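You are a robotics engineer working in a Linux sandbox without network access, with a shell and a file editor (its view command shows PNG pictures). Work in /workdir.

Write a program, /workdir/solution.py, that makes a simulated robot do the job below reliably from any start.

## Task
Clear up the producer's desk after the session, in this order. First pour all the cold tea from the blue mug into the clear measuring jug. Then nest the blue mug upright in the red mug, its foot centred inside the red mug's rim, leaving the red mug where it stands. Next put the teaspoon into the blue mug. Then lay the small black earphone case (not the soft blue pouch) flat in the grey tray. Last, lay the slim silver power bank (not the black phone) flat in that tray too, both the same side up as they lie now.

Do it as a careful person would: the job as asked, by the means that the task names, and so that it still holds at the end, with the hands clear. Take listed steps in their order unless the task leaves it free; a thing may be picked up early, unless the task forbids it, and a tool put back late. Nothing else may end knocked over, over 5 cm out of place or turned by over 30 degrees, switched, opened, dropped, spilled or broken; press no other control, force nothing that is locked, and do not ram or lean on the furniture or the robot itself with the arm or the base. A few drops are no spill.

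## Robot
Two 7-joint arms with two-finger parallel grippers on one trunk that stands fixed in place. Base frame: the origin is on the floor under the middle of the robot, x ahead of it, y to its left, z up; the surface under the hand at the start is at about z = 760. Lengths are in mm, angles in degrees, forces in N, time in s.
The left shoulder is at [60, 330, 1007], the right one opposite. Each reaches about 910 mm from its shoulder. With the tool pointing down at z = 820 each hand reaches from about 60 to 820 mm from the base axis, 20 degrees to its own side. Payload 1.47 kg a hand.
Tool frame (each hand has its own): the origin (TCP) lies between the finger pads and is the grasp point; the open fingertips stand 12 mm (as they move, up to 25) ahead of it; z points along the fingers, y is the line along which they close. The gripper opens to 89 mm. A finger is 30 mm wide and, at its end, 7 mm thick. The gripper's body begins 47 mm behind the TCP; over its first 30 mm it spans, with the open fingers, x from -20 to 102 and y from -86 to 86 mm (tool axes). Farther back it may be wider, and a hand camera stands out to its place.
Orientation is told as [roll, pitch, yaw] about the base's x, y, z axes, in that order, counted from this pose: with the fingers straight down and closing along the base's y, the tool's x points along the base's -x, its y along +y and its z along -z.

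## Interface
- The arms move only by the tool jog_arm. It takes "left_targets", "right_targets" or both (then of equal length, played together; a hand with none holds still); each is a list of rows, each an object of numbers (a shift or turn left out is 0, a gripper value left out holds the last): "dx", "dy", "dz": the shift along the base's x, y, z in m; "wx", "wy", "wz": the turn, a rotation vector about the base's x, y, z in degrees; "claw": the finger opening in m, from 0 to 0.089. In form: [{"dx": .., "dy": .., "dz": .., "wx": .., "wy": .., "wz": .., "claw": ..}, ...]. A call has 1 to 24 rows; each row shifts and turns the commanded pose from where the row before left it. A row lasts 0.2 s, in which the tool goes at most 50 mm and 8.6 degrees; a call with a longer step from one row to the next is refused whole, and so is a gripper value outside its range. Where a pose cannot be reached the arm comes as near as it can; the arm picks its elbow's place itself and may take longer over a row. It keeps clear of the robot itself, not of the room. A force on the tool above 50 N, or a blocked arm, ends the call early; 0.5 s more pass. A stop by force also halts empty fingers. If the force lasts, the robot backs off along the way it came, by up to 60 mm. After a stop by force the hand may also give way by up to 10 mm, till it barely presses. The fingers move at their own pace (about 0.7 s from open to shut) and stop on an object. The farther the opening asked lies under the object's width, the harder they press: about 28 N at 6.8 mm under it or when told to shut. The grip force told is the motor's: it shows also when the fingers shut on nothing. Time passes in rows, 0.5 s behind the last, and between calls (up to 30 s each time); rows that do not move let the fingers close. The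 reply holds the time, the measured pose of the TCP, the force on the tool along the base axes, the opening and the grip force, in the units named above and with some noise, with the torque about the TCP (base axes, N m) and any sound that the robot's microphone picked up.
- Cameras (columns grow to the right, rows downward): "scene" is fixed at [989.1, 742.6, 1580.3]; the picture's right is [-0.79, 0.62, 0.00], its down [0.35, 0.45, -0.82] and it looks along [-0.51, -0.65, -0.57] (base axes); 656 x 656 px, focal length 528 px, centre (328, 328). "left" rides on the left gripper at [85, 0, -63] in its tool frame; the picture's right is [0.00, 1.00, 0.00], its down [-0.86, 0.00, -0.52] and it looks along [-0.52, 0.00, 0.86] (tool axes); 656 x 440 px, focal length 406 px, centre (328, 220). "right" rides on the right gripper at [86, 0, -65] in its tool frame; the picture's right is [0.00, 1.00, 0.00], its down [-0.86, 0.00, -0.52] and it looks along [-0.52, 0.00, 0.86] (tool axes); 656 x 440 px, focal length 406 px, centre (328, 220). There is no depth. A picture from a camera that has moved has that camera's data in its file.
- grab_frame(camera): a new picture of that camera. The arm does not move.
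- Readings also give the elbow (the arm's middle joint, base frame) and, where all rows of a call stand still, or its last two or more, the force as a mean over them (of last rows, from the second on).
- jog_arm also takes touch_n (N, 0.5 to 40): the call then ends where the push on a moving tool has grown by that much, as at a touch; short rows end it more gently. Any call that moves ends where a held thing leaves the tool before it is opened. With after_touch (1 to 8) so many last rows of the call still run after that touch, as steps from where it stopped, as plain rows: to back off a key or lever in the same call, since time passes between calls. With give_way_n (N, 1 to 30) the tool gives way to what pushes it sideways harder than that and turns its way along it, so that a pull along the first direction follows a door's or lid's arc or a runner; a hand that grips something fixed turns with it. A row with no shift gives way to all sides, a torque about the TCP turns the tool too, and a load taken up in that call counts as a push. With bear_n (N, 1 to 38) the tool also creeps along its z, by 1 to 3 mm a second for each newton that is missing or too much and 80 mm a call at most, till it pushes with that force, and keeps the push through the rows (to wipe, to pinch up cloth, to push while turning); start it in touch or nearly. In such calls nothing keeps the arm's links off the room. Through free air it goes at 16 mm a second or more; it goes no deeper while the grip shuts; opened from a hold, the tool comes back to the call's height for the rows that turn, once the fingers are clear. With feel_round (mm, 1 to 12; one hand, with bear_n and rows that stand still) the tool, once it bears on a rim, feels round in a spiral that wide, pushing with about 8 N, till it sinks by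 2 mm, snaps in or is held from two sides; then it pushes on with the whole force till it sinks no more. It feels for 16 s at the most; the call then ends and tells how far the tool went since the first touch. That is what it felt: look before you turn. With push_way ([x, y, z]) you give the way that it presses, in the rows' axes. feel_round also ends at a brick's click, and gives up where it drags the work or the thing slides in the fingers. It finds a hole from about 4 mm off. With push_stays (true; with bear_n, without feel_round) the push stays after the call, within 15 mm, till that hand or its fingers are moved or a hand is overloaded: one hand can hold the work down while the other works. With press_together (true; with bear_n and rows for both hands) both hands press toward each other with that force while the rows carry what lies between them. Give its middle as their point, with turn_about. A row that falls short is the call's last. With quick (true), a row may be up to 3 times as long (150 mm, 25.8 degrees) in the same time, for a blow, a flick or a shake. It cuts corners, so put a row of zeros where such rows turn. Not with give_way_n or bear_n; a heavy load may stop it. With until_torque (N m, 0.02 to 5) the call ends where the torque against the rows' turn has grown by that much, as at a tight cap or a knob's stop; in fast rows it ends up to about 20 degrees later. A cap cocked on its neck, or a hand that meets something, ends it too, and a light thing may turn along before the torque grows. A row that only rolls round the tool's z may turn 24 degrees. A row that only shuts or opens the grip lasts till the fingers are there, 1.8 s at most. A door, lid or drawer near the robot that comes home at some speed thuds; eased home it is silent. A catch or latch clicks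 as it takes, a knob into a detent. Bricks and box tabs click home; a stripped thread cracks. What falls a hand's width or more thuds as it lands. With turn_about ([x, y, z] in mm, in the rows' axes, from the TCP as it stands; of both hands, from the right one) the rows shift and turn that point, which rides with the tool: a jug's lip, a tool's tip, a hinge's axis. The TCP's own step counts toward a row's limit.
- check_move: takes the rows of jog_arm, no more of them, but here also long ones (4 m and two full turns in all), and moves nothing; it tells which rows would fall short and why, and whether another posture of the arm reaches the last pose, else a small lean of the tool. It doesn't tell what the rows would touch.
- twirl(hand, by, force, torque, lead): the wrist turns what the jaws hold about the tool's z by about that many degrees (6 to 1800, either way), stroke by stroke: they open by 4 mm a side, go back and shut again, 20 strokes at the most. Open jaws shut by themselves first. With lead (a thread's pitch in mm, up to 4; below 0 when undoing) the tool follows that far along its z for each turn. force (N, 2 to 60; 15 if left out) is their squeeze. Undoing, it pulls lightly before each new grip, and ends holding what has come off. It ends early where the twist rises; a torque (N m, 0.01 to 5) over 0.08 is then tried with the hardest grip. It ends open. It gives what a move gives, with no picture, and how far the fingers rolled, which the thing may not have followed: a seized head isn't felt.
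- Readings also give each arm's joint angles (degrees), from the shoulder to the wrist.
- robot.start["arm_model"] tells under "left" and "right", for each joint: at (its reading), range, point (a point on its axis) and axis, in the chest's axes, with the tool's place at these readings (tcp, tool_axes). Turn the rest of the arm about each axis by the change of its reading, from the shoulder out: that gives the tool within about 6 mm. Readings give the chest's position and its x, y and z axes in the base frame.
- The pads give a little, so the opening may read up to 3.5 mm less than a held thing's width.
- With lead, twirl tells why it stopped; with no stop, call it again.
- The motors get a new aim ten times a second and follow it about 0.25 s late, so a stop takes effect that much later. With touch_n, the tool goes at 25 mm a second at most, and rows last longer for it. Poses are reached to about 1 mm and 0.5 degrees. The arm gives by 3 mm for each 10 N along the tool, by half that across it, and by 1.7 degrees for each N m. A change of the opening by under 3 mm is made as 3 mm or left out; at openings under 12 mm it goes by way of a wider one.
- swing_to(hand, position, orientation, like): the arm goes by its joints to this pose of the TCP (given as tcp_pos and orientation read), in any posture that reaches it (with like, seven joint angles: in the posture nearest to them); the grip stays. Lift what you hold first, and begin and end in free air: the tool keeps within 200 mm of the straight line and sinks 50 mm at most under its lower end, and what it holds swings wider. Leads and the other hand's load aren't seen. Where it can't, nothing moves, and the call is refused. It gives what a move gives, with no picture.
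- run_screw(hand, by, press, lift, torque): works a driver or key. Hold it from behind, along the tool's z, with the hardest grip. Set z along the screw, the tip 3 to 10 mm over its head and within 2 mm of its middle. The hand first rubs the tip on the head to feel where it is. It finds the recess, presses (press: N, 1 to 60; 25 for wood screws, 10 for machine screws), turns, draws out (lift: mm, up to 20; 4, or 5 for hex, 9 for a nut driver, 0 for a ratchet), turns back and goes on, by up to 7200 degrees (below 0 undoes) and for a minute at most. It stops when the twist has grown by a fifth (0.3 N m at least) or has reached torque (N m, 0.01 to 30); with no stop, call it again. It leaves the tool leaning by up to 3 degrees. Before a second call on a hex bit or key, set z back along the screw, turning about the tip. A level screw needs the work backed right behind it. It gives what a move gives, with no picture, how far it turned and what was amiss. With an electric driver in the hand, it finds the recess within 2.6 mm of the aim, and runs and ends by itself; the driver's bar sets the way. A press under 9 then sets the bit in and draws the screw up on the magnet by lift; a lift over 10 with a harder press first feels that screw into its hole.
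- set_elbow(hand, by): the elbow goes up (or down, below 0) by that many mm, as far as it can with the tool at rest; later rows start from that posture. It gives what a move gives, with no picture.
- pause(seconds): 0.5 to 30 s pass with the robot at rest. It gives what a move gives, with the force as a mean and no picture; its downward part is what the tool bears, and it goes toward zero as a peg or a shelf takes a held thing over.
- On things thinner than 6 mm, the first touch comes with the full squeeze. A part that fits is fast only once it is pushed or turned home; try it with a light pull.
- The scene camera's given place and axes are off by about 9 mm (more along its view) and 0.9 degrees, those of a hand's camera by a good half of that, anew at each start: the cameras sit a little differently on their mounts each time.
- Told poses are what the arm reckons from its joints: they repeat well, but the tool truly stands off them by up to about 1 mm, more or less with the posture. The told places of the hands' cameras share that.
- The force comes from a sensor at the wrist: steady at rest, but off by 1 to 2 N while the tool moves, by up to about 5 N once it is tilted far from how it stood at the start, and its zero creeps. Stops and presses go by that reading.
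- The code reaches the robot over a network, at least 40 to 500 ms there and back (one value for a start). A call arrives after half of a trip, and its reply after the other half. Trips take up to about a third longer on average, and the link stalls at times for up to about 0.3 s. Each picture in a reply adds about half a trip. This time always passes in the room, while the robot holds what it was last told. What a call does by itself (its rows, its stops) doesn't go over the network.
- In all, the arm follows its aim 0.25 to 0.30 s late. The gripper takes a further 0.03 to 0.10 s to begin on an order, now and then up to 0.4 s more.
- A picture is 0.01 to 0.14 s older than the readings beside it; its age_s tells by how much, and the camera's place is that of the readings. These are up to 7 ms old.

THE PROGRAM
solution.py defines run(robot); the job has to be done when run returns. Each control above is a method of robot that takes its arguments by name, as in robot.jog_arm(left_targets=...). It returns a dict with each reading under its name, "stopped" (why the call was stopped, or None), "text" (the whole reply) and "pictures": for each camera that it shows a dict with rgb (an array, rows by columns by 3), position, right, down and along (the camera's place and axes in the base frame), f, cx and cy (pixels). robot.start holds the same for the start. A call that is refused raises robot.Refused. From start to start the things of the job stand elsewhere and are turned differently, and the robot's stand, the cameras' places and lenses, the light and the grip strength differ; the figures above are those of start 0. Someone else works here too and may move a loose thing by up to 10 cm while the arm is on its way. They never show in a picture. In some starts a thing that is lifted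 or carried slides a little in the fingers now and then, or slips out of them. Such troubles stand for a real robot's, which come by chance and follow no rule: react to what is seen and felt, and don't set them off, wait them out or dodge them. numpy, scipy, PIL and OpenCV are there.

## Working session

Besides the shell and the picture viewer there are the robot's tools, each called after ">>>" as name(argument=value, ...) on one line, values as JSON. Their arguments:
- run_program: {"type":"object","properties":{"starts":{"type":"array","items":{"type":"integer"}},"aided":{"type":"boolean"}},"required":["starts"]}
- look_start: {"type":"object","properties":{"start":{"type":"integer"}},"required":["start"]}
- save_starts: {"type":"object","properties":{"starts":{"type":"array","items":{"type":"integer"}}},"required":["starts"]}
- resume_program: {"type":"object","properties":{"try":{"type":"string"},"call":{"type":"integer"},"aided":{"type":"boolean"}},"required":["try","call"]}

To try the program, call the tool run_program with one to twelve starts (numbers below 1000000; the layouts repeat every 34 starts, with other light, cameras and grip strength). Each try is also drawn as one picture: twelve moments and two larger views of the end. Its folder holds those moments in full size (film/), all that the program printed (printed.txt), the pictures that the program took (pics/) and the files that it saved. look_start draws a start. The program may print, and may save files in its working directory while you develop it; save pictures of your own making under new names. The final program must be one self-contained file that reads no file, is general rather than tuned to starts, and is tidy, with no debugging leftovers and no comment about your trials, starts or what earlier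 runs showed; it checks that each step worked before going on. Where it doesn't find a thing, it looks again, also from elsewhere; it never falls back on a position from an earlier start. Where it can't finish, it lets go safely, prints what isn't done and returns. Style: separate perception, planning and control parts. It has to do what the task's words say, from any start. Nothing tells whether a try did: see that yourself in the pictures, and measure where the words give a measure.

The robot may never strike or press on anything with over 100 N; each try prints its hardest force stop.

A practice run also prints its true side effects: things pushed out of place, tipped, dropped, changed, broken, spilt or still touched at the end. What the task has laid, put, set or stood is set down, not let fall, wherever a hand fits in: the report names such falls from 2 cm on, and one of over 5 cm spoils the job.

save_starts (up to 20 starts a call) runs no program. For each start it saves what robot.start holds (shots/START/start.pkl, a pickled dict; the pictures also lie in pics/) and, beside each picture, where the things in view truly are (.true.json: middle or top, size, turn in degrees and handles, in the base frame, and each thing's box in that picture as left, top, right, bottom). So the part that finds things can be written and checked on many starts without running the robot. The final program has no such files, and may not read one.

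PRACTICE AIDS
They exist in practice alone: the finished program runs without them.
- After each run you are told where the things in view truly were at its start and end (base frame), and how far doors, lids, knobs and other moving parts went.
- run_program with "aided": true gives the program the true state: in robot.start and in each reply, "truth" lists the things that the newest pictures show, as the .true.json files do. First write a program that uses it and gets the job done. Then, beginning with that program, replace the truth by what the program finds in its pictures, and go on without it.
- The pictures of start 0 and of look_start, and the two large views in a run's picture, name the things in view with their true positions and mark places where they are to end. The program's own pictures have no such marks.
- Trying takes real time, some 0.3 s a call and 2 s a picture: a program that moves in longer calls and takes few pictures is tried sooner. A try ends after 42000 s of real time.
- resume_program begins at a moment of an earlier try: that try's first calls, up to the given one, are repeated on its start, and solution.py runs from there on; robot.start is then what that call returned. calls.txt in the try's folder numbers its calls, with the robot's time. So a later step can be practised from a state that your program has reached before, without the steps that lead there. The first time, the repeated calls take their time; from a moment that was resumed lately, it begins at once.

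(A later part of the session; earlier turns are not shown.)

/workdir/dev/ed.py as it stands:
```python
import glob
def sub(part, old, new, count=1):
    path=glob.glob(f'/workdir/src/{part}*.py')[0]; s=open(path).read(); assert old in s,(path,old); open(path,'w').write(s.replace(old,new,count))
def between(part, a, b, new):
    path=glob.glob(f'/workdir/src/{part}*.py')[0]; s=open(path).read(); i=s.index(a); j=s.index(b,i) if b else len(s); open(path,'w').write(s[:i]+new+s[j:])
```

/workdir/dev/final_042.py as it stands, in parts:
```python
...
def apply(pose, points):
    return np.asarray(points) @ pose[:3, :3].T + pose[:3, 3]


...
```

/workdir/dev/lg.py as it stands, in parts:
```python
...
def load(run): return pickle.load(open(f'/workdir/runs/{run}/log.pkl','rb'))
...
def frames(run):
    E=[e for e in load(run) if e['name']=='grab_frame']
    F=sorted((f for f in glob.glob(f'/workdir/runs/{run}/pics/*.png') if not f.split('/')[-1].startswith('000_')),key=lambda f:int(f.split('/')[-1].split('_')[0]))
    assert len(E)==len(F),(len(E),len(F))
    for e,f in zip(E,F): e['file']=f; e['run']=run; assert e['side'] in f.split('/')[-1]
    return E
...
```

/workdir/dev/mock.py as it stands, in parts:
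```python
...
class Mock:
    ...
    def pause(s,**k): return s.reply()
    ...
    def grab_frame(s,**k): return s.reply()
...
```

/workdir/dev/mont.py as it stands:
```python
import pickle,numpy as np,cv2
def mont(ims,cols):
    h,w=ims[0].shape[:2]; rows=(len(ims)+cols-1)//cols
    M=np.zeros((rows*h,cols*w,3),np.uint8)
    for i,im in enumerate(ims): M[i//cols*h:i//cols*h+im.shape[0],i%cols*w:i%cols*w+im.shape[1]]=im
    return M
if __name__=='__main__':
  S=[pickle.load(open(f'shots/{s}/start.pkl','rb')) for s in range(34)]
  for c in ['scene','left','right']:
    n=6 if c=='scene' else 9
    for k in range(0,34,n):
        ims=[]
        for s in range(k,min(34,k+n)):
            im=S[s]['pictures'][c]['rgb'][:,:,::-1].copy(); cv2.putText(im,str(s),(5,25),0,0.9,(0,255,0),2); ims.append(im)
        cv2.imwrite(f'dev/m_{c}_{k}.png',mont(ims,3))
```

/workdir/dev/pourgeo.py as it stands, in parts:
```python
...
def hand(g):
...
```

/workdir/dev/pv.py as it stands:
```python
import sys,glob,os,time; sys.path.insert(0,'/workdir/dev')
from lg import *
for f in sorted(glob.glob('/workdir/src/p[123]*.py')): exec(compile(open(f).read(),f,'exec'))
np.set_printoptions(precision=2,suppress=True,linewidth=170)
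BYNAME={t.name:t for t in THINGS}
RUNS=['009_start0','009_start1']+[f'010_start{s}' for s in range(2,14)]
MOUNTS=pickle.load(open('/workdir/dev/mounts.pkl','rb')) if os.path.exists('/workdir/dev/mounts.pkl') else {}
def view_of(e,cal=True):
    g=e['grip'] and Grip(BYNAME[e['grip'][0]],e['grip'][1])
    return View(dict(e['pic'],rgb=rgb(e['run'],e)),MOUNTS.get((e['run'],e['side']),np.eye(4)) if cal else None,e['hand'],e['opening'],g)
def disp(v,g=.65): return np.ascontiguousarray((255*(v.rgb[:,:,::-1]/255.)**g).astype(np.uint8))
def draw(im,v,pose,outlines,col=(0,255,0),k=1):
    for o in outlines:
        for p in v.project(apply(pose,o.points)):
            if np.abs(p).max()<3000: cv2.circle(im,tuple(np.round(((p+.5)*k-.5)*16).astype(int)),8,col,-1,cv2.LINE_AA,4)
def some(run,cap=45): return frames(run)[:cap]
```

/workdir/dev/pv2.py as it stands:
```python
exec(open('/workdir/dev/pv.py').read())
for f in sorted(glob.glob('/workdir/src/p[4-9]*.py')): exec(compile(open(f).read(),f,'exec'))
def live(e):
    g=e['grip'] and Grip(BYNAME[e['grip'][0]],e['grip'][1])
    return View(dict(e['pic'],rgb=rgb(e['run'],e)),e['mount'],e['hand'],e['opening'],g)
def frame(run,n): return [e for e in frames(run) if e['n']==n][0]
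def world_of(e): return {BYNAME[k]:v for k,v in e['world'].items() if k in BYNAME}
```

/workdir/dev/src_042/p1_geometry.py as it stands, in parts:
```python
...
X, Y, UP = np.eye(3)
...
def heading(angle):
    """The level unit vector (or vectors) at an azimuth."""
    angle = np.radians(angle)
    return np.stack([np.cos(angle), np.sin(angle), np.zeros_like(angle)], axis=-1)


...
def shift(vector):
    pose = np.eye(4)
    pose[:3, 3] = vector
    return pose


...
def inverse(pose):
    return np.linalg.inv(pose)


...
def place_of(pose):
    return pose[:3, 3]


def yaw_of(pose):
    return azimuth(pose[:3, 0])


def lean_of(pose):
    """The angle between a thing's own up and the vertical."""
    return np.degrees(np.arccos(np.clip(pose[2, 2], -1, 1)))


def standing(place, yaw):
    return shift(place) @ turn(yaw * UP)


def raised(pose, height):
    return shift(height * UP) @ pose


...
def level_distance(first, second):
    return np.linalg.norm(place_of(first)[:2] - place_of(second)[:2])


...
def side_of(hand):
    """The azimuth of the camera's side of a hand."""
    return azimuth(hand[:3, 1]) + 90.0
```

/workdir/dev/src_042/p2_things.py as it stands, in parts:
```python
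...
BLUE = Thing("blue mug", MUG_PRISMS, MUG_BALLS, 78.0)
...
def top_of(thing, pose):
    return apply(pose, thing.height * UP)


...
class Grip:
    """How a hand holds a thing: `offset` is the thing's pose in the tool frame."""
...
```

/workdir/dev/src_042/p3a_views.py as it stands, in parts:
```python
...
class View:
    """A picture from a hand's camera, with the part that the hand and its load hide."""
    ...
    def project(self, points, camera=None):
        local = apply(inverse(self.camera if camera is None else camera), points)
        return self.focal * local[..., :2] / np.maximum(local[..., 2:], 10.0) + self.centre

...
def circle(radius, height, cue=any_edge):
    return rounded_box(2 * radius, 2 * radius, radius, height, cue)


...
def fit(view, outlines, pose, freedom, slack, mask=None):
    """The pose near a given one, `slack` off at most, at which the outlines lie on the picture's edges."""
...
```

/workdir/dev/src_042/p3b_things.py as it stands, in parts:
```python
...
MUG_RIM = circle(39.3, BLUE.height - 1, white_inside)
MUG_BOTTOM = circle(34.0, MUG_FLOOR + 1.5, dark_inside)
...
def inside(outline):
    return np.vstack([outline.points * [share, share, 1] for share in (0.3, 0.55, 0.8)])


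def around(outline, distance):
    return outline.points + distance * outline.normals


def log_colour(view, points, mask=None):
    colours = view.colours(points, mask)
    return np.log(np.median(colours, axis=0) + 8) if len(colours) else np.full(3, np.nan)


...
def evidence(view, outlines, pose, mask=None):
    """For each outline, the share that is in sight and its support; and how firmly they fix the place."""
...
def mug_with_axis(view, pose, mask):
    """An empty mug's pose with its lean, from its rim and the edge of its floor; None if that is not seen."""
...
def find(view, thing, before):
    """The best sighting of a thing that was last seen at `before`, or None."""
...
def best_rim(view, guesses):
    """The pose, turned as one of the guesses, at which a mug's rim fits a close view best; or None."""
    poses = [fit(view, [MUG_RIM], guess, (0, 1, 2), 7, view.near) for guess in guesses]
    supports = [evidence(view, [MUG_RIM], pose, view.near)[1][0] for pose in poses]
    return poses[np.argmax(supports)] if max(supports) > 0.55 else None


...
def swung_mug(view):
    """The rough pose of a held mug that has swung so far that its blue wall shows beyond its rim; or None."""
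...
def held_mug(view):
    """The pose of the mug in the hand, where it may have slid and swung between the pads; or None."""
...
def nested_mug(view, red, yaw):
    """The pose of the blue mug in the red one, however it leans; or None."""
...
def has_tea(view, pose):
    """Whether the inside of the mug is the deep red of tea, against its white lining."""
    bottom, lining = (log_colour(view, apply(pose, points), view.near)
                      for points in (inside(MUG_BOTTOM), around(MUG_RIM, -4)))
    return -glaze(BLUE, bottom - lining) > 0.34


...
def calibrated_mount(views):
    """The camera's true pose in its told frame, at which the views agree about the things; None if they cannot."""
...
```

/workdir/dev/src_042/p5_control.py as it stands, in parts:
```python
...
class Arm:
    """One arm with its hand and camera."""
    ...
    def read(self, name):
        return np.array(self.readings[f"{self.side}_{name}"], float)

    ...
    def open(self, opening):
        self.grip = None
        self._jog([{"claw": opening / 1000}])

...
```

```bash
cd /workdir; cat dev/evalheld.py dev/slides.py | cut -c1-220; export OMP_NUM_THREADS=1; cat > dev/replay.py <<'EOF'
"""views of a final-build run, rebuilt from its pictures"""
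import sys,glob,json,pickle,cv2,numpy as np
for f in sorted(glob.glob('/workdir/src/p*.py')): exec(compile(open(f).read(),f,'exec'))
def told(j):
    T=np.eye(4); T[:3]=np.column_stack([j[k] for k in('right','down','along','position')]); u,_,v=np.linalg.svd(T[:3,:3]); T[:3,:3]=u@v; return T
def in_tool(run,side):
    s=pickle.load(open(f'/workdir/shots/{run.split("start")[1]}/start.pkl','rb'))
    class R: start=s
    return inverse(Arm(R,side).pose)@told(s['pictures'][side])
def view_of(run,n,side,mount=None,opening=89,grip=None):
    b=f'/workdir/runs/{run}/pics/{n:03d}_{side}'; j=json.load(open(b+'.json')); j['rgb']=np.ascontiguousarray(cv2.imread(b+'.png')[:,:,::-1])
    return View(j,mount,told(j)@inverse(in_tool(run,side)),opening,grip)
EOF
cat > /tmp/d2.py <<'EOF'
exec(open('dev/replay.py').read())
run='043_start154'
mount=calibrated_mount([view_of(run,n,'right') for n in (30,34,39,45,49,78,83,90)])
mug=find(view_of(run,109,'right',mount),BLUE,standing([462,-322,760],-96)).pose; print(np.round(place_of(mug),1),yaw_of(mug))
v=view_of(run,116,'right',mount); grip=Grip(BLUE,inverse(v.hand)@raised(mug,30)); pickle.dump((mount,grip.offset),open('/tmp/g154.pkl','wb'))
for n in (116,124,132,143,149,160):
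    v=view_of(run,n,'right',mount,76,grip); p=held_mug(v); exp=v.hand@grip.offset
    print(n,'hand',np.round(place_of(v.hand)),'held',p is not None and (np.round(top_of(BLUE,p)-place_of(v.hand),1),round(lean_of(p),1)),'exp',np.round(top_of(BLUE,exp)-place_of(v.hand),1),round(lean_of(exp),1))
    for slid,sunk in ((0, -6), (0, 0), (0, 8), (0, 16), (0, 25), (0, 34), (-9, 0), (9, 0),(0,42),(0,50),(-9,34),(9,34)):
        q=fit(v,[MUG_RIM],shift(slid*v.hand[:3,0])@exp@shift(-sunk*UP),(0,1,2),7,v.near); print('   ',(slid,sunk),np.round(top_of(BLUE,q)-place_of(v.hand)),np.round(evidence(v,[MUG_RIM],q,v.near)[1][0],2),end='')
    print()
    if p is not None: grip=Grip(BLUE,inverse(v.hand)@p)
EOF
python /tmp/d2.py
```

```text
exec(open('/workdir/dev/pv2.py').read())
ims=[]; errs=[]; ts=[]
runs=[d.split('/')[-2] for d in sorted(glob.glob('/workdir/runs/*/log.pkl'))]; runs=[r for r in runs if r[:3]>=sys.argv[2] and r[:3] not in('013','014')][int(sys.argv[1])::2]
for run in runs:
  for e in frames(run):
    if e['grip'] and e['grip'][0]=='blue mug' and 'blue mug' in e['true']:
        v=live(e) if run[:3]>'010' else view_of(e)
        t0=time.time(); p=held_mug(v); ts.append(time.time()-t0); T,tl=e['true']['blue mug']
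        d=None if p is None else (apply(p,[19,0,47.3])-apply(T,[19,0,47.3])).round(1)
        if p is None or abs(lean_of(p)-tl)>1.6 or tl>9 or np.linalg.norm(d)>5:
            print(run[4:],e['n'],e['stack'][-1],'true',tl,'est',None if p is None else round(lean_of(p),1),d)
            if len(ims)<6 and e['n'] not in (84,88,92,96,108,112,116,121,129):
                im=disp(v); p is None or draw(im,v,p,[MUG_RIM,MUG_BOTTOM]); ims.append(cv2.resize(im,None,fx=.6,fy=.6,interpolation=cv2.INTER_AREA))
print(len(ts),'frames, %.1f s each'%np.mean(ts))
if ims: cv2.imwrite(f'/workdir/dev/v{sys.argv[1]}.png',mont(ims,3))
import sys,glob; sys.path.insert(0,'dev')
from lg import *
from scipy.spatial.transform import Rotation as Rot
np.set_printoptions(precision=0,suppress=True,linewidth=200)
W={'mug':78,'teaspoon':7,'earphone case':66,'slim power bank':50}
for d in sorted(sum((glob.glob(f'runs/{p}*') for p in sys.argv[1:]),[])):
    run=d.split('/')[1]
    try: L=[e for e in load(run) if e['name'] in('jog_arm','pause')]
    except Exception: continue
    for a,b in zip(L,L[1:]):
        for s in('left','right'):
            if a['r'][s+'_finger_force']<10 or any('claw' in row for row in b['kw'].get(s+'_targets',[])): continue
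            nm=[n for n,w in W.items() if abs(w-a['r'][s+'_finger_gap'])<4.5]
            if not nm: continue
            def rel(e):
                r=e['r']; T=[t for t in r.get('truth') or [] if t['name']==nm[0] and 'centre' in t]
                if not T: return None
                R=Rot.from_euler('xyz',r[s+'_orientation'],degrees=True).as_matrix()@np.diag([-1,1,-1]); p=np.array(r[s+'_tcp_pos'])
                return R.T@(T[0]['centre']-p),R,T[0],p
            A,B=rel(a),rel(b)
            if A and B and np.linalg.norm(A[0]-B[0])>3.5:
                print(run,b['n'],nm[0][-6:],'/'.join(b.get('stack',[])[-2:]),'d',B[1]@(B[0]-A[0]),'tilt',A[2]['tilt'],B[2]['tilt'],'foot',A[2]['foot_top_z'][0],B[2]['foot_top_z'][0],'hand',B[3]-A[3],'gap',b['r'][s+'_fing
[ 462.8 -322.   760. ] -98.97522760084762
116 hand [ 458. -315.  855.] held (array([ 3.9, -4.7, 32.6]), np.float64(0.0)) exp [ 4.3 -7.  30.4] 0.0
    (0, -6) [ 4. -5. 33.] 0.86    (0, 0) [ 4. -5. 33.] 0.85    (0, 8) [ 4. -5. 33.] 0.86    (0, 16) [ 5. -4. 34.] 0.71    (0, 25) [13. -7.  4.] 0.37    (0, 34) [ 13. -10.  -4.] 0.31    (-9, 0) [ 0.  2. 37.] 0.28    (9, 0) [  8. -11.  31.] 0.21    (0, 42) [ 0. -5.  1.] 0.15    (0, 50) [ -2.  -9. -19.] 0.15    (-9, 34) [-1. -6. -6.] 0.14    (9, 34) [ 4. -5. 33.] 0.85
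124 hand [ 659. -483. 1100.] held False exp [ 4.4  4.2 32.6] 0.2
    (0, -6) [ 6.  2. 39.] 0.32    (0, 0) [ 5.  2. 37.] 0.21    (0, 8) [ 5.  6. 19.] 0.17    (0, 16) [ 6.  4. 14.] 0.21    (0, 25) [8. 6. 9.] 0.19    (0, 34) [ 7.  9. -1.] 0.16    (-9, 0) [-1. -1. 19.] 0.28    (9, 0) [ 8.  8. 39.] 0.2    (0, 42) [  4.   3. -10.] 0.04    (0, 50) [  2.   1. -12.] 0.1    (-9, 34) [-1.  0. -9.] 0.11    (9, 34) [10.  7.  5.] 0.17
132 hand [ 778. -443.  987.] held False exp [ 4.5  4.1 32.6] 0.1
    (0, -6) [ 4.  2. 40.] 0.22    (0, 0) [ 6.  4. 25.] 0.25    (0, 8) [ 7.  4. 23.] 0.23    (0, 16) [ 4.  3. 17.] 0.19    (0, 25) [ 4.  3. 12.] 0.27    (0, 34) [  9.   8. -11.] 0.21    (-9, 0) [ 2.  2. 15.] 0.28    (9, 0) [ 9.  7. 34.] 0.23    (0, 42) [  7.   4. -13.] 0.17    (0, 50) [  6.   4. -16.] 0.15    (-9, 34) [ -1.  -1. -13.] 0.13    (9, 34) [9. 9. 0.] 0.2
143 hand [ 778. -443. 1002.] held False exp [ 4.4  4.2 32.6] 0.2
    (0, -6) [ 4.  3. 37.] 0.24    (0, 0) [ 6.  1. 32.] 0.32    (0, 8) [ 6.  4. 24.] 0.24    (0, 16) [ 2.  2. 15.] 0.3    (0, 25) [ 2.  2. 15.] 0.29    (0, 34) [  8.   6. -12.] 0.19    (-9, 0) [ 1.  1. 17.] 0.31    (9, 0) [13.  9. 36.] 0.13    (0, 42) [  7.   5. -14.] 0.16    (0, 50) [  6.   4. -12.] 0.16    (-9, 34) [  0.  -0. -13.] 0.16    (9, 34) [ 9. 10. -1.] 0.14
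149 hand [ 778. -443. 1072.] held False exp [ 4.4  4.2 32.6] 0.1
    (0, -6) [ 4.  2. 39.] 0.26    (0, 0) [ 4.  1. 39.] 0.28    (0, 8) [ 4.  4. 18.] 0.15    (0, 16) [ 4.  3. 13.] 0.23    (0, 25) [ 4.  3. 14.] 0.25    (0, 34) [  5.   3. -15.] 0.22    (-9, 0) [-1. -0. 19.] 0.33    (9, 0) [ 9.  9. 35.] 0.14    (0, 42) [  4.   3. -14.] 0.22    (0, 50) [  4.   3. -15.] 0.22    (-9, 34) [ -0.   1. -12.] 0.15    (9, 34) [ 8. 10. -3.] 0.13
160 hand [ 459. -317.  940.] held False exp [ 3.8 -4.5 32.6] 0.5
    (0, -6) [ 4. -7. 35.] 0.06    (0, 0) [ 3. -3. 29.] 0.09    (0, 8) [ 4. -4. 20.] 0.11    (0, 16) [ 2. -2. 16.] 0.14    (0, 25) [ 2. -1. 13.] 0.15    (0, 34) [  8. -10. -13.] 0.12    (-9, 0) [ 0.  2. 17.] 0.21    (9, 0) [ 10. -14.  34.] 0.03    (0, 42) [  4.  -6. -15.] 0.12    (0, 50) [  4.  -5. -15.] 0.11    (-9, 34) [  0.   1. -17.] 0.11    (9, 34) [ 13. -14.  -3.] 0.12
```

```bash
cd /workdir; cat > solution.py <<'EOF'
def run(robot):
    r = robot.pause(seconds=0.5)
    g = robot.grab_frame(camera="right")
    print([t for t in g["truth"] if t["name"] in ("mug",)])
    print({k: v for k, v in r.items() if k.startswith("right")})
EOF
cat dev/pv2.py | cut -c1-200
```

```text
exec(open('/workdir/dev/pv.py').read())
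for f in sorted(glob.glob('/workdir/src/p[4-9]*.py')): exec(compile(open(f).read(),f,'exec'))
def live(e):
    g=e['grip'] and Grip(BYNAME[e['grip'][0]],e['grip'][1])
    return View(dict(e['pic'],rgb=rgb(e['run'],e)),e['mount'],e['hand'],e['opening'],g)
def frame(run,n): return [e for e in frames(run) if e['n']==n][0]
def world_of(e): return {BYNAME[k]:v for k,v in e['world'].items() if k in BYNAME}
```

>>> resume_program(try="043_start154", call=101, aided=true)

```text
start 154: the program ran to its end; ended at 168 s after 2 calls; force stops 0; side effects: tea mug is still touched; picture: runs/045_start154/film.png
truly, at the start (base frame, mm): mug middle [460.0, -340.0, 807.0], turned -96.0 degrees; measuring jug middle [773.0, -395.0, 832.0], turned -145.0 degrees; mug middle [789.0, 70.0, 807.0], turned -96.0 degrees; teaspoon middle [448.0, -170.0, 767.0], turned -19.0 degrees; earphone case middle [567.0, 462.0, 809.0], turned 112.0 degrees; drive tray top [530.0, 80.0, 763.0], turned -90.0 degrees; slim power bank middle [776.0, -126.0, 766.0], turned 160.0 degrees
truly, at the end (base frame, mm): mug middle [664.0, -497.0, 1052.0], turned -13.0 degrees; measuring jug middle [773.0, -395.0, 832.0], turned -145.0 degrees; mug middle [789.0, 70.0, 807.0], turned -96.0 degrees; teaspoon middle [448.0, -170.0, 767.0], turned -19.0 degrees; earphone case middle [567.0, 462.0, 809.0], turned 112.0 degrees; drive tray top [530.0, 80.0, 763.0], turned -90.0 degrees; slim power bank middle [776.0, -126.0, 766.0], turned 160.0 degrees; right light bar middle [962.0, -442.0, 1091.0], turned -90.0 degrees; microphone preamp low cut selector middle [886.0, -529.0, 875.0], turned to -0.0 degrees (shut 0.0, open 120.0); microphone preamp pad switch middle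 [876.0, -583.0, 878.0], turned to -7.0 degrees (shut -7.0, open 7.0); microphone preamp gain knob middle [901.0, -471.0, 875.0], turned to -0.0 degrees (shut 0.0, open 270.0); headphone amplifier guest level knob middle [855.0, -561.0, 810.0], turned to -0.0 degrees (shut 0.0, open 270.0); headphone amplifier drums level knob middle [869.0, -511.0, 810.0], turned to -0.0 degrees (shut 0.0, open 270.0); headphone amplifier singer level knob middle [882.0, -460.0, 810.0], turned to -0.0 degrees (shut 0.0, open 270.0); desk headphones lead plug middle [520.0, -657.0, 767.0], turned 180.0 degrees; soft pouch middle [537.0, 576.0, 809.0]
truly, parts that move: microphone preamp gain knob turns from 0 (shut) to 270 (open) degrees: -0 at the start, -0 to -0 on the way, -0 at the end; microphone preamp low cut selector turns from 0 (shut) to 120 (open) degrees: -0 at the start, -0 to -0 on the way, -0 at the end; headphone amplifier singer level knob turns from 0 (shut) to 270 (open) degrees: -0 at the start, -0 to -0 on the way, -0 at the end; headphone amplifier drums level knob turns from 0 (shut) to 270 (open) degrees: -0 at the start, -0 to -0 on the way, -0 at the end; headphone amplifier guest level knob turns from 0 (shut) to 270 (open) degrees: -0 at the start, -0 to -0 on the way, -0 at the end; keyboard tray slides from 0 (shut) to 170 (open) mm: 0 at the start, 0 to 0 on the way, 0 at the end; microphone preamp phantom power switch turns from -7 (shut) to 7 (open) degrees: -7 at the start, -7 to -7 on the way, -7 at the end; microphone preamp pad switch turns from -7 (shut) to 7 (open) degrees: -7 at the start, -7 to -7 on the way, -7 at the end
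[{'name': 'mug', 'centre': [664.0, -497.0, 1052.0], 'size': [116.0, 78.0, 95.0], 'yaw': -13.0, 'tilt': 2, 'foot_top_z': [1002.0, 1101.0], 'handles': [[716.0, -509.0, 1059.0]]}, {'name': 'mug', 'centre': [789.0, 70.0, 807.0], 'size': [116.0, 78.0, 95.0], 'yaw': -96.0, 'tilt': 0, 'foot_top_z': [760.0, 855.0], 'handles': [[783.0, 17.0, 815.0]]}]
{'right_tcp_pos': [657.7, -484.1, 1100.0], 'right_orientation': [0.3, 39.9, -142.0], 'right_contact_force': [0.2, -0.1, -3.6], 'right_mean force': [0.25, -0.25, -3.58], 'right_torque': [0.04, 0.0, 0.01], 'right_finger_gap': 77.6, 'right_finger_force': 27.8, 'right_joint angles': [127.9, -13.2, -149.4, 92.4, 32.5, 59.3, -74.0], 'right_elbow': [148.9, -401.0, 1282.1]}
```

```bash
cd /workdir; cp dev/final_042.py solution.py; export OMP_NUM_THREADS=1; cat > dev/heldstat.py <<'EOF'
exec(open('/workdir/dev/pv2.py').read())
runs=[d.split('/')[-2] for d in sorted(glob.glob('/workdir/runs/*/log.pkl'))]; runs=[r for r in runs if r[:3]>='011' and r[:3] not in('013','014')][int(sys.argv[1])::2]
n=0; ts=[]
for run in runs:
  try: F=frames(run)
  except AssertionError: continue
  for e in F:
    if e['grip'] and e['grip'][0]=='blue mug' and e['mount'] is not None:
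        v=live(e); n+=1; t0=time.time(); p=held_mug(v); ts.append(time.time()-t0); exp=v.hand@v.grip.offset
        T,tl=e['true'].get('blue mug',(None,None))
        d=None if p is None or T is None else np.linalg.norm(apply(p,[19,0,47.3])-apply(T,[19,0,47.3])).round(1)
        sl=None if p is None else v.hand[:3,:3].T@(top_of(BLUE,p)-top_of(BLUE,exp))
        if p is None or np.linalg.norm(sl)>6 or (d or 0)>5: print(run,e['n'],e['stack'][-1],'true tilt',tl,'est',p is not None and round(lean_of(p),1),'err',d,'slide',sl is not None and np.round(sl),flush=True)
print(n,'frames',np.mean(ts),max(ts))
EOF
(python dev/heldstat.py 0 > /tmp/h0.txt 2>&1 &); timeout 560 python dev/heldstat.py 1 > /tmp/h1.txt 2>&1; sleep 15; cat /tmp/h0.txt /tmp/h1.txt
```

```text
18 frames 0.11149214373694526 0.2081465721130371
24 frames 0.10787470142046611 0.21207523345947266
```

```bash
cd /workdir; for d in runs/*; do echo "$(basename $d | cut -c1-3) $(ls $d/pics 2>/dev/null | grep -c png) $(ls $d | grep -c log.pkl)"; done | awk '{n[$1]++; p[$1]+=$2; l[$1]+=$3} END{for(k in n) print k, n[k], p[k], l[k]}' | sort | tr '\n' ';'; df -h /workdir | tail -1; ls shots | tr '\n' ' '; python - <<'EOF'
import sys; sys.path.insert(0,'dev')
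from lg import *
for run in ('023_start40','022_start34','020_start27'):
    E=[e for e in load(run) if e['name']=='grab_frame']; print(run,len(E),len(glob.glob(f'runs/{run}/pics/*.png')))
EOF
```

```text
003 1 0 1;004 1 0 1;005 1 0 1;006 1 0 0;007 1 0 1;008 1 0 1;009 2 0 2;010 12 0 12;011 2 0 2;012 8 0 8;013 1 0 0;014 1 0 0;015 6 0 6;016 1 0 0;017 1 0 0;018 1 0 0;019 1 0 0;020 8 0 8;021 1 0 0;022 8 0 8;023 10 0 10;024 1 7 1;025 1 52 1;026 1 44 1;027 12 563 0;028 11 636 0;029 1 29 1;030 1 0 0;031 1 0 0;032 11 627 0;033 1 3 0;034 1 4 0;035 1 3 0;036 1 3 0;037 4 219 4;038 1 61 0;039 1 46 0;040 1 46 0;041 1 25 1;042 12 574 0;043 11 560 0;045 1 1 0;/dev/vda        252G  3.6G   78G   5% /
0 1 10 11 12 13 14 15 154 16 17 18 19 2 20 21 22 23 24 25 26 27 28 29 3 30 31 32 33 4 5 6 7 8 9 023_start40 45 0
022_start34 49 0
020_start27 45 0
```

>>> save_starts(starts=[100,101,102,103,104,105,106,107,108,109,110,111,112,113,114,115,116,117,118,119])

```text
shots/100: start.pkl, pics/000_scene.true.json, pics/000_right.true.json, pics/000_left.true.json
shots/101: start.pkl, pics/000_scene.true.json, pics/000_right.true.json, pics/000_left.true.json
shots/102: start.pkl, pics/000_scene.true.json, pics/000_right.true.json, pics/000_left.true.json
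shots/103: start.pkl, pics/000_scene.true.json, pics/000_right.true.json, pics/000_left.true.json
shots/104: start.pkl, pics/000_scene.true.json, pics/000_right.true.json, pics/000_left.true.json
shots/105: start.pkl, pics/000_scene.true.json, pics/000_right.true.json, pics/000_left.true.json
shots/106: start.pkl, pics/000_scene.true.json, pics/000_right.true.json, pics/000_left.true.json
shots/107: start.pkl, pics/000_scene.true.json, pics/000_right.true.json, pics/000_left.true.json
shots/108: start.pkl, pics/000_scene.true.json, pics/000_right.true.json, pics/000_left.true.json
shots/109: start.pkl, pics/000_scene.true.json, pics/000_right.true.json, pics/000_left.true.json
shots/110: start.pkl, pics/000_scene.true.json, pics/000_right.true.json, pics/000_left.true.json
shots/111: start.pkl, pics/000_scene.true.json, pics/000_right.true.json, pics/000_left.true.json
shots/112: start.pkl, pics/000_scene.true.json, pics/000_right.true.json, pics/000_left.true.json
shots/113: start.pkl, pics/000_scene.true.json, pics/000_right.true.json, pics/000_left.true.json
shots/114: start.pkl, pics/000_scene.true.json, pics/000_right.true.json, pics/000_left.true.json
shots/115: start.pkl, pics/000_scene.true.json, pics/000_right.true.json, pics/000_left.true.json
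shots/116: start.pkl, pics/000_scene.true.json, pics/000_right.true.json, pics/000_left.true.json
shots/117: start.pkl, pics/000_scene.true.json, pics/000_right.true.json, pics/000_left.true.json
shots/118: start.pkl, pics/000_scene.true.json, pics/000_right.true.json, pics/000_left.true.json
shots/119: start.pkl, pics/000_scene.true.json, pics/000_right.true.json, pics/000_left.true.json
```

>>> save_starts(starts=[120,121,122,123,124,125,126,127,128,129,130,131,132,133,134,135,136,137,138,139])

```text
shots/120: start.pkl, pics/000_scene.true.json, pics/000_right.true.json, pics/000_left.true.json
shots/121: start.pkl, pics/000_scene.true.json, pics/000_right.true.json, pics/000_left.true.json
shots/122: start.pkl, pics/000_scene.true.json, pics/000_right.true.json, pics/000_left.true.json
shots/123: start.pkl, pics/000_scene.true.json, pics/000_right.true.json, pics/000_left.true.json
shots/124: start.pkl, pics/000_scene.true.json, pics/000_right.true.json, pics/000_left.true.json
shots/125: start.pkl, pics/000_scene.true.json, pics/000_right.true.json, pics/000_left.true.json
shots/126: start.pkl, pics/000_scene.true.json, pics/000_right.true.json, pics/000_left.true.json
shots/127: start.pkl, pics/000_scene.true.json, pics/000_right.true.json, pics/000_left.true.json
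shots/128: start.pkl, pics/000_scene.true.json, pics/000_right.true.json, pics/000_left.true.json
shots/129: start.pkl, pics/000_scene.true.json, pics/000_right.true.json, pics/000_left.true.json
shots/130: start.pkl, pics/000_scene.true.json, pics/000_right.true.json, pics/000_left.true.json
shots/131: start.pkl, pics/000_scene.true.json, pics/000_right.true.json, pics/000_left.true.json
shots/132: start.pkl, pics/000_scene.true.json, pics/000_right.true.json, pics/000_left.true.json
shots/133: start.pkl, pics/000_scene.true.json, pics/000_right.true.json, pics/000_left.true.json
shots/134: start.pkl, pics/000_scene.true.json, pics/000_right.true.json, pics/000_left.true.json
shots/135: start.pkl, pics/000_scene.true.json, pics/000_right.true.json, pics/000_left.true.json
shots/136: start.pkl, pics/000_scene.true.json, pics/000_right.true.json, pics/000_left.true.json
shots/137: start.pkl, pics/000_scene.true.json, pics/000_right.true.json, pics/000_left.true.json
shots/138: start.pkl, pics/000_scene.true.json, pics/000_right.true.json, pics/000_left.true.json
shots/139: start.pkl, pics/000_scene.true.json, pics/000_right.true.json, pics/000_left.true.json
```

>>> save_starts(starts=[140,141,142,143,144,145,146,147,148,149,150,151,152,153,155,156])

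```text
shots/140: start.pkl, pics/000_scene.true.json, pics/000_right.true.json, pics/000_left.true.json
shots/141: start.pkl, pics/000_scene.true.json, pics/000_right.true.json, pics/000_left.true.json
shots/142: start.pkl, pics/000_scene.true.json, pics/000_right.true.json, pics/000_left.true.json
shots/143: start.pkl, pics/000_scene.true.json, pics/000_right.true.json, pics/000_left.true.json
shots/144: start.pkl, pics/000_scene.true.json, pics/000_right.true.json, pics/000_left.true.json
shots/145: start.pkl, pics/000_scene.true.json, pics/000_right.true.json, pics/000_left.true.json
shots/146: start.pkl, pics/000_scene.true.json, pics/000_right.true.json, pics/000_left.true.json
shots/147: start.pkl, pics/000_scene.true.json, pics/000_right.true.json, pics/000_left.true.json
shots/148: start.pkl, pics/000_scene.true.json, pics/000_right.true.json, pics/000_left.true.json
shots/149: start.pkl, pics/000_scene.true.json, pics/000_right.true.json, pics/000_left.true.json
shots/150: start.pkl, pics/000_scene.true.json, pics/000_right.true.json, pics/000_left.true.json
shots/151: start.pkl, pics/000_scene.true.json, pics/000_right.true.json, pics/000_left.true.json
shots/152: start.pkl, pics/000_scene.true.json, pics/000_right.true.json, pics/000_left.true.json
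shots/153: start.pkl, pics/000_scene.true.json, pics/000_right.true.json, pics/000_left.true.json
shots/155: start.pkl, pics/000_scene.true.json, pics/000_right.true.json, pics/000_left.true.json
shots/156: start.pkl, pics/000_scene.true.json, pics/000_right.true.json, pics/000_left.true.json
```

```bash
cd /workdir; export OMP_NUM_THREADS=1; cat > /tmp/e3.py <<'EOF'
exec(open('/workdir/dev/ed.py').read())
between('p3b','def held_mug(','def nested_mug(','''def held_mug(view):
    """The pose of the mug in the hand, where it may have slid and swung between the pads; or None."""
    offset = view.grip.offset
    rim = top_of(BLUE, offset)
    slides = [[x - rim[0], 0, z - rim[2]] for x, z in product(range(-24, 43, 6), (-20, -8, 4, 16))]
    pose = best_rim(view, [view.hand @ shift(slide) @ offset for slide in [np.zeros(3), *slides]])
    if pose is not None and not has_tea(view, pose):
        pose = mug_with_axis(view, pose, view.near)
    return swung_mug(view) if pose is None else pose


''')
EOF
python /tmp/e3.py; sed -i '/for slid,sunk in/,/print()$/d' /tmp/d2.py; python /tmp/d2.py
cat > dev/mounts_final.py <<'EOF'
exec(open('/workdir/dev/replay.py').read())
runs=sorted(d.split('/')[-1] for p in ('027','028','032','042','043') for d in glob.glob(f'/workdir/runs/{p}_*'))[int(sys.argv[1])::2]
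M={}
for run in runs:
    ns=sorted(int(f.split('/')[-1].split('_')[0]) for f in glob.glob(f'/workdir/runs/{run}/pics/*_right.png'))[1:]
    M[run]=calibrated_mount([view_of(run,n,'right') for n in ns[:8]])
pickle.dump(M,open(f'/workdir/dev/mf{sys.argv[1]}.pkl','wb')); print(len(M),[k for k,v in M.items() if v is None])
EOF
```

```text
[ 462.8 -322.   760. ] -98.97522760084762
116 hand [ 458. -315.  855.] held (array([ 3.9, -4.8, 32.5]), np.float64(0.0)) exp [ 4.3 -7.  30.4] 0.0
124 hand [ 659. -483. 1100.] held (array([-11.9,  -9.2,   0.2]), np.float64(0.2)) exp [ 4.4  4.2 32.6] 0.2
132 hand [ 778. -443.  987.] held (array([-12.4,  -9.5,  -7.4]), np.float64(0.1)) exp [-12.   -9.1   0.2] 0.1
143 hand [ 778. -443. 1002.] held (array([-12.6,  -9.7, -10.1]), np.float64(4.1)) exp [-12.4  -9.6  -7.4] 0.2
149 hand [ 778. -443. 1072.] held (array([-12.7,  -9.8, -10. ]), np.float64(3.4)) exp [-12.6  -9.7 -10.1] 4.1
160 hand [ 459. -317.  940.] held (array([ -9.6,  13.2, -15.3]), np.float64(0.7)) exp [ -9.3  13.  -10.1] 3.7
```

```bash
cd /workdir; export OMP_NUM_THREADS=1; cat > dev/held_all.py <<'EOF'
exec(open('/workdir/dev/replay.py').read())
exec(open('/workdir/dev/src_042/p3b_things.py').read().split('def held_mug(')[1].split('def nested_mug')[0].join(['def old_held(','']))
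M=pickle.load(open(f'/workdir/dev/mf{sys.argv[1]}.pkl','rb')); out=[]
for run,mount in M.items():
    if mount is None: continue
    ns=sorted(int(f.split('/')[-1].split('_')[0]) for f in glob.glob(f'/workdir/runs/{run}/pics/*_right.png'))[9:]
    grip=None; prev=None
    for n in ns:
        h=view_of(run,n,'right').hand; tilt=np.degrees(np.arccos(-h[2,2]))
        if grip is None and prev is not None and level_distance(h,prev)<4 and abs(prev[2,3]-h[2,3]-36)<4 and min(abs(tilt-40),abs(tilt-50))<1.5:
            grip=Grip(BLUE,inverse(h)@standing(place_of(h)+(tilt-22)/2*heading(side_of(h))-65*UP,0))
        prev=h
        if grip is None: continue
        v=view_of(run,n,'right',mount,77,grip); p=held_mug(v); o=old_held(v)
        out.append((run,n,p is not None,o is not None,None if p is None else v.hand[:3,:3].T@(top_of(BLUE,p)-top_of(BLUE,h@grip.offset)),None if p is None or o is None else (np.linalg.norm(place_of(p)-place_of(o)),lean_of(p),lean_of(o)),grip.offset,p))
        grip=None if p is None else Grip(BLUE,inverse(h)@p)
pickle.dump(out,open(f'/workdir/dev/ha{sys.argv[1]}.pkl','wb')); print(len(out))
EOF
(python dev/mounts_final.py 0 && python dev/held_all.py 0) > /tmp/a0.txt 2>&1 &
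(python dev/mounts_final.py 1 && python dev/held_all.py 1) > /tmp/a1.txt 2>&1; wait; cat /tmp/a0.txt /tmp/a1.txt
```

```text
29 []
224
28 []
221
```

```bash
cd /workdir; export OMP_NUM_THREADS=1; python - <<'EOF'
import pickle,numpy as np,cv2,sys; sys.path.insert(0,'dev')
from mont import mont
O=pickle.load(open('dev/ha0.pkl','rb'))+pickle.load(open('dev/ha1.pkl','rb')); O.sort(key=lambda o:o[:2])
print(sum(o[2] for o in O),'found;',sum(o[2] and not o[3] for o in O),'only new;',sum(o[3] and not o[2] for o in O),'only old')
print('differences',[(o[0][9:],o[1],np.round(o[5],1).tolist()) for o in O if o[5] is not None and (o[5][0]>1.5 or abs(o[5][1]-o[5][2])>.8)])
print('slides',[(o[0][9:],o[1],np.round(o[4]).astype(int).tolist(),o[3]) for o in O if o[4] is not None and np.linalg.norm(o[4])>6])
ims=[]
for o in O:
    if not o[2]:
        im=(255*(cv2.imread(f'runs/{o[0]}/pics/{o[1]:03d}_right.png')/255.)**.7).astype(np.uint8); im=cv2.resize(im,None,fx=.22,fy=.22,interpolation=cv2.INTER_AREA); cv2.putText(im,f'{o[0][9:]} {o[1]}',(3,12),0,.4,(0,255,0),1); ims.append(im)
print(len(ims)); cv2.imwrite('dev/v2.png',mont(ims,8))
EOF
```

```text
383 found; 1 only new; 0 only old
differences [('111', 121, [2.0, 0.0, 0.0]), ('133', 129, [1.9, 0.3, 0.3]), ('146', 126, [2.3, 0.6, 0.6]), ('154', 172, [3.7, 0.9, 1.4])]
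slides [('111', 118, [-15, 0, 14], True), ('127', 120, [-5, -1, 7], True), ('132', 106, [-21, 0, 17], True), ('151', 162, [-5, 0, 4], True), ('154', 124, [-37, 1, 11], False), ('154', 132, [-5, 0, 5], True)]
62
```

View /workdir/dev/v2.png

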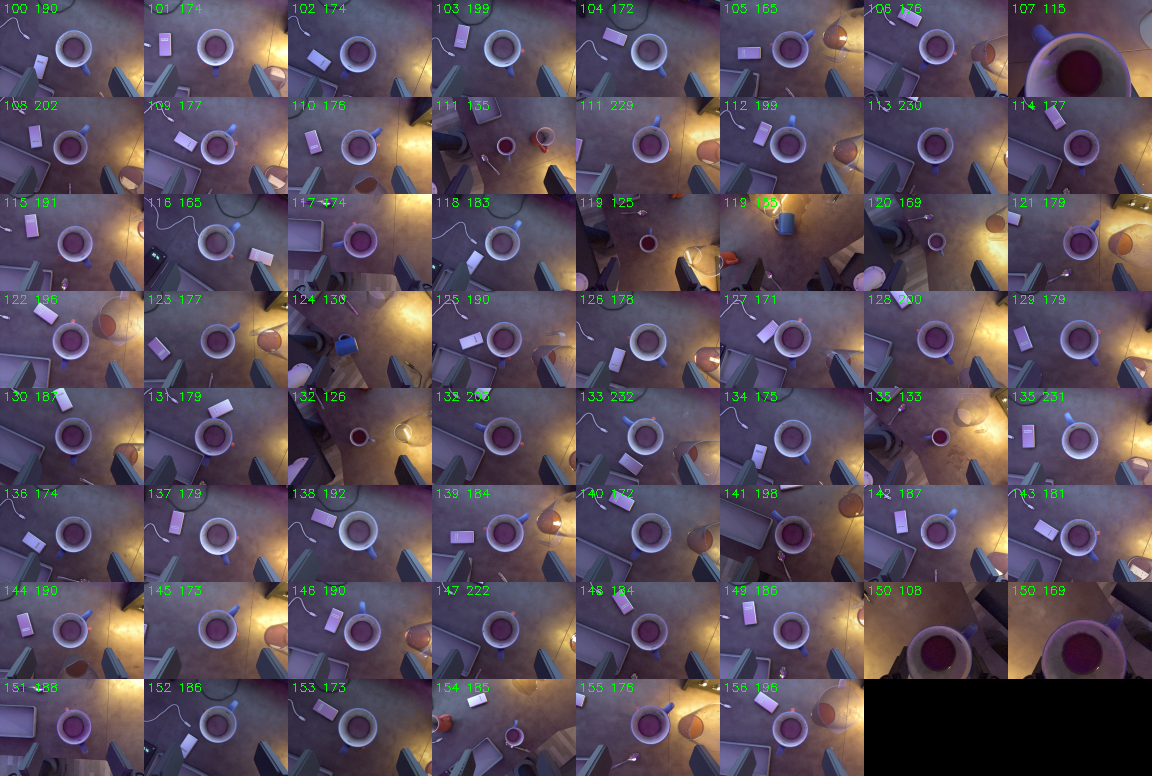

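```bash
cd /workdir; export OMP_NUM_THREADS=1; cat > /tmp/d3.py <<'EOF'
exec(open('/workdir/dev/replay.py').read())
sys.path.insert(0,'dev'); from mont import mont
M={**pickle.load(open('dev/mf0.pkl','rb')),**pickle.load(open('dev/mf1.pkl','rb'))}
O=pickle.load(open('dev/ha0.pkl','rb'))+pickle.load(open('dev/ha1.pkl','rb')); ims=[]
for run,n0,ns in (('027_start107',115,(115,)),('043_start150',108,(108,)),('043_start150',169,(169,))):
    off=[o[6] for o in O if o[0]==run and o[1]==n0][0]
    allns=sorted(int(f.split('/')[-1].split('_')[0]) for f in glob.glob(f'runs/{run}/pics/*_right.png')); i=allns.index(n0); print(run,allns[i-3:i+9])
    for n in allns[i-1:i+2]:
        v=view_of(run,n,'right',M[run],77,Grip(BLUE,off)); rim=top_of(BLUE,off)
        P=[fit(v,[MUG_RIM],v.hand@shift([x-rim[0],0,z-rim[2]])@off,(0,1,2),7,v.near) for x,z in product(range(-24,43,6),(-20,-8,4,16))]
        S=[evidence(v,[MUG_RIM],p,v.near)[1][0] for p in P]; p=P[np.argmax(S)]
        print('  ',n,np.round(place_of(v.hand)),'best',round(max(S),2),np.round(top_of(BLUE,p)-place_of(v.hand)),'tea',has_tea(v,p))
        im=(255*(v.picture['rgb'][:,:,::-1]/255.)**.6).astype(np.uint8).copy()
        for q in v.project(apply(p,MUG_RIM.points))[::2]: cv2.circle(im,tuple(np.round(q).astype(int).tolist()),2,(0,255,0),-1)
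        im=cv2.resize(im,None,fx=.6,fy=.6,interpolation=cv2.INTER_AREA); cv2.putText(im,f'{run[9:]} {n}',(3,12),0,.4,(0,255,0),1); ims.append(im)
cv2.imwrite('dev/v2.png',mont(ims,3))
EOF
python /tmp/d3.py
```

```text
027_start107 [92, 102, 108, 115, 126, 134, 145, 151, 156, 169, 175, 178]
   108 [ 526. -387.  891.] best 0.89 [  1.   8. -37.] tea False
   115 [ 526. -387.  854.] best 0.9 [ 1.  8. 31.] tea False
   126 [ 591. -207. 1100.] best 0.85 [ 7. -5. 31.] tea True
043_start150 [87, 94, 99, 108, 117, 123, 126, 145, 155, 162, 169, 178]
   99 [ 383. -417.  891.] best 0.84 [ -6.  -6. -38.] tea False
   108 [ 383. -414.  855.] best 0.81 [-5. -5.  7.] tea False
   117 [ 550. -532. 1100.] best 0.8 [7. 4. 1.] tea True
043_start150 [145, 155, 162, 169, 178, 183, 194, 198, 204, 218, 226, 229]
   162 [ 384. -422.  891.] best 0.84 [ -7.  -5. -37.] tea False
   169 [ 384. -422.  854.] best 0.78 [-7. -5. 31.] tea False
   178 [ 550. -532. 1100.] best 0.79 [ 8.  4. 30.] tea True
```

View /workdir/dev/v2.png

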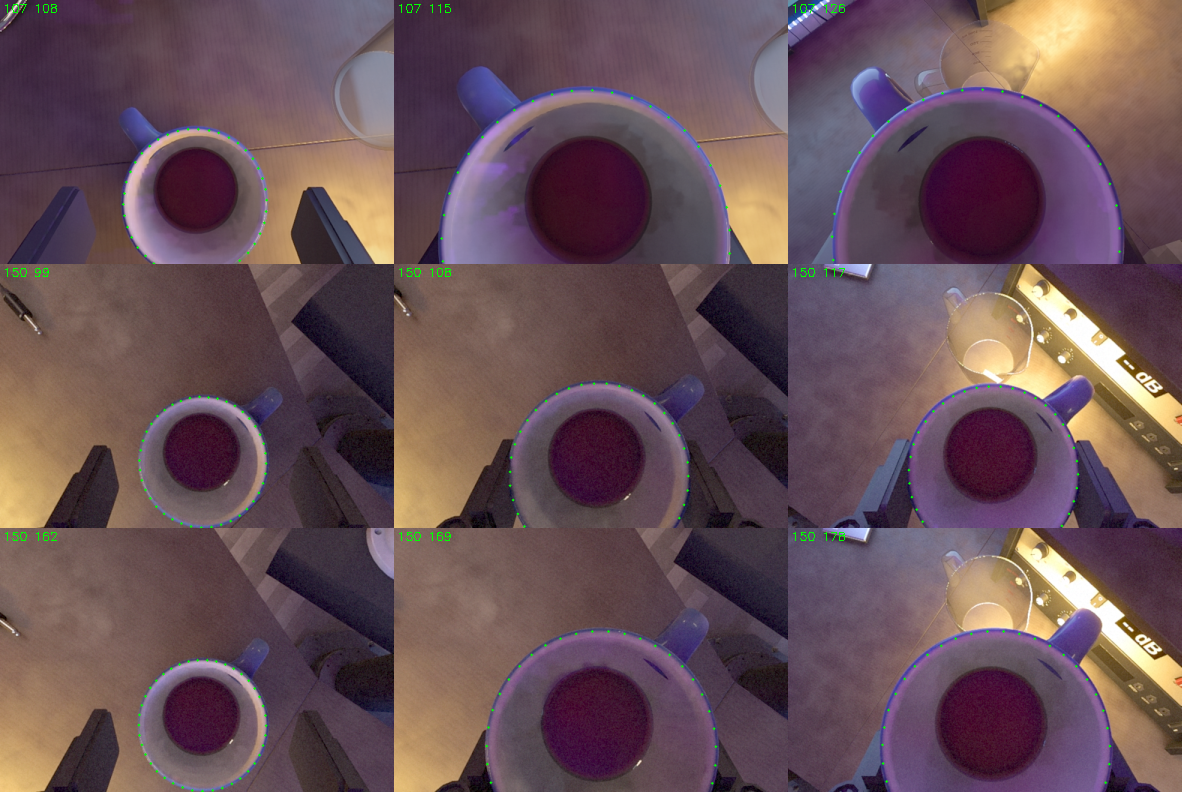

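```bash
cd /workdir; export OMP_NUM_THREADS=1; cat > /tmp/e4.py <<'EOF'
exec(open('/workdir/dev/ed.py').read())
between('p3b','def held_mug(','def nested_mug(','''def held_mug(view):
    """The pose of the mug in the hand, where it may have slid and swung between the pads; or None."""
    offset = view.grip.offset
    middle = top_of(BLUE, offset)
    slides = [[x - middle[0], 0, z - middle[2]] for x, z in product(range(-24, 43, 6), (-20, -8, 4, 16))]
    rim = best_rim(view, [view.hand @ shift(slide) @ offset for slide in [np.zeros(3), *slides]])
    if rim is not None:
        pose = rim if has_tea(view, rim) else mug_with_axis(view, rim, view.near)
        if pose is not None:
            return pose
    swung = swung_mug(view)
    return rim if swung is None else swung


''')
EOF
python /tmp/e4.py; (python dev/held_all.py 0 &  python dev/held_all.py 1; wait)
cat > dev/teafeat.py <<'EOF'
exec(open('/workdir/dev/replay.py').read())
M={**pickle.load(open('dev/mf0.pkl','rb')),**pickle.load(open('dev/mf1.pkl','rb'))}
O=pickle.load(open('dev/ha0.pkl','rb'))+pickle.load(open('dev/ha1.pkl','rb')); O.sort(key=lambda o:o[:2]); R=[]; poured={}; last=None
for o in O:
    if not o[2]: continue
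    run,n,p=o[0],o[1],o[7]; v=view_of(run,n,'right',M[run],77,Grip(BLUE,o[6]))
    if last and last[0]==run and n-last[1]>=9 and level_distance(last[2],v.hand)<12 and v.hand[2,3]>950: poured[run]=n
    last=(run,n,v.hand)
    c=lambda pts:log_colour(v,apply(p,pts),v.near)
    R.append(dict(run=run,n=n,tea=run not in poured,hand=v.hand,mug=p,off=o[6],bottom=c(inside(MUG_BOTTOM)),rim=c(around(MUG_RIM,-4)),**{f'w{z}':c(circle(35,z).points) for z in (40,55,70)}))
pickle.dump(R,open('dev/tea.pkl','wb')); print(len(R),len(poured),sum(r['tea'] for r in R))
T=np.array([r['tea'] for r in R])
for ref in ('rim','w40','w55','w70'):
    D=np.array([r['bottom']-r[ref] for r in R])
    for nm,w in (('R-B',[1,0,-1]),('R-G',[1,-1,0]),('-B',[0,0,-1]),('-G',[0,-1,0]),('R-(G+B)/2',[1,-.5,-.5])):
        f=D@w; print(ref,nm,'tea',np.round(np.percentile(f[T],[0,2,50]),2),'empty',np.round(np.percentile(f[~T],[50,98,100]),2))
EOF
python dev/teafeat.py
```

```text
228
235
401 52 189
rim R-B tea [0.12 0.15 0.57] empty [0.17 0.24 0.27]
rim R-G tea [0.46 0.53 0.93] empty [0.54 0.88 1.05]
rim -B tea [0.47 0.78 1.31] empty [0.75 0.88 0.95]
rim -G tea [1.07 1.19 1.71] empty [1.11 1.36 1.42]
rim R-(G+B)/2 tea [0.33 0.35 0.76] empty [0.37 0.53 0.62]
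w40 R-B tea [0.   0.11 0.52] empty [0.12 0.19 0.2 ]
w40 R-G tea [0.42 0.52 0.83] empty [0.45 0.76 0.8 ]
w40 -B tea [0.16 0.3  0.92] empty [0.29 0.44 0.87]
w40 -G tea [0.61 0.71 1.22] empty [0.62 0.88 1.26]
w40 R-(G+B)/2 tea [0.26 0.32 0.68] empty [0.29 0.42 0.48]
w55 R-B tea [0.04 0.16 0.54] empty [0.14 0.22 0.23]
w55 R-G tea [0.46 0.53 0.86] empty [0.49 0.79 0.86]
w55 -B tea [0.24 0.45 1.02] empty [0.43 0.56 0.92]
w55 -G tea [0.74 0.86 1.34] empty [0.78 0.98 1.28]
w55 R-(G+B)/2 tea [0.32 0.35 0.7 ] empty [0.32 0.45 0.49]
w70 R-B tea [0.07 0.16 0.55] empty [0.16 0.22 0.24]
w70 R-G tea [0.47 0.6  0.89] empty [0.54 0.83 0.92]
w70 -B tea [0.3  0.54 1.09] empty [0.52 0.64 0.99]
w70 -G tea [0.88 0.99 1.44] empty [0.89 1.08 1.28]
w70 R-(G+B)/2 tea [0.34 0.39 0.73] empty [0.36 0.49 0.54]
```

```bash
cd /workdir; export OMP_NUM_THREADS=1; python - <<'EOF'
import pickle,numpy as np,cv2,sys; sys.path.insert(0,'dev')
from mont import mont
R=pickle.load(open('dev/tea.pkl','rb')); T=np.array([r['tea'] for r in R]); f=np.array([(r['bottom']-r['rim'])@[1,0,-1] for r in R])
odd=[(r,x) for r,x in zip(R,f) if r['tea'] and x<.42]; ims=[]
print([(r['run'][9:],r['n'],round(x,2),round(r['hand'][2,3])) for r,x in odd])
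for r,x in odd[:24]:
    im=(255*(cv2.imread(f"runs/{r['run']}/pics/{r['n']:03d}_right.png")/255.)**.7).astype(np.uint8); im=cv2.resize(im,None,fx=.3,fy=.3,interpolation=cv2.INTER_AREA); cv2.putText(im,f"{r['run'][9:]} {r['n']} {x:.2f}",(3,12),0,.4,(0,255,0),1); ims.append(im)
cv2.imwrite('dev/v2.png',mont(ims,6))
EOF
```

```text
[('107', 115, np.float64(0.3), 854), ('115', 145, np.float64(0.12), 1003), ('115', 150, np.float64(0.25), 1001), ('115', 156, np.float64(0.17), 939), ('115', 186, np.float64(0.16), 917), ('116', 108, np.float64(0.42), 855), ('132', 174, np.float64(0.13), 1006), ('132', 180, np.float64(0.15), 1001), ('132', 188, np.float64(0.21), 941), ('132', 201, np.float64(0.21), 918), ('135', 181, np.float64(0.12), 1006), ('135', 188, np.float64(0.21), 1003), ('135', 194, np.float64(0.14), 940), ('135', 223, np.float64(0.15), 917), ('150', 108, np.float64(0.27), 855), ('150', 169, np.float64(0.31), 854), ('151', 120, np.float64(0.39), 855)]
```

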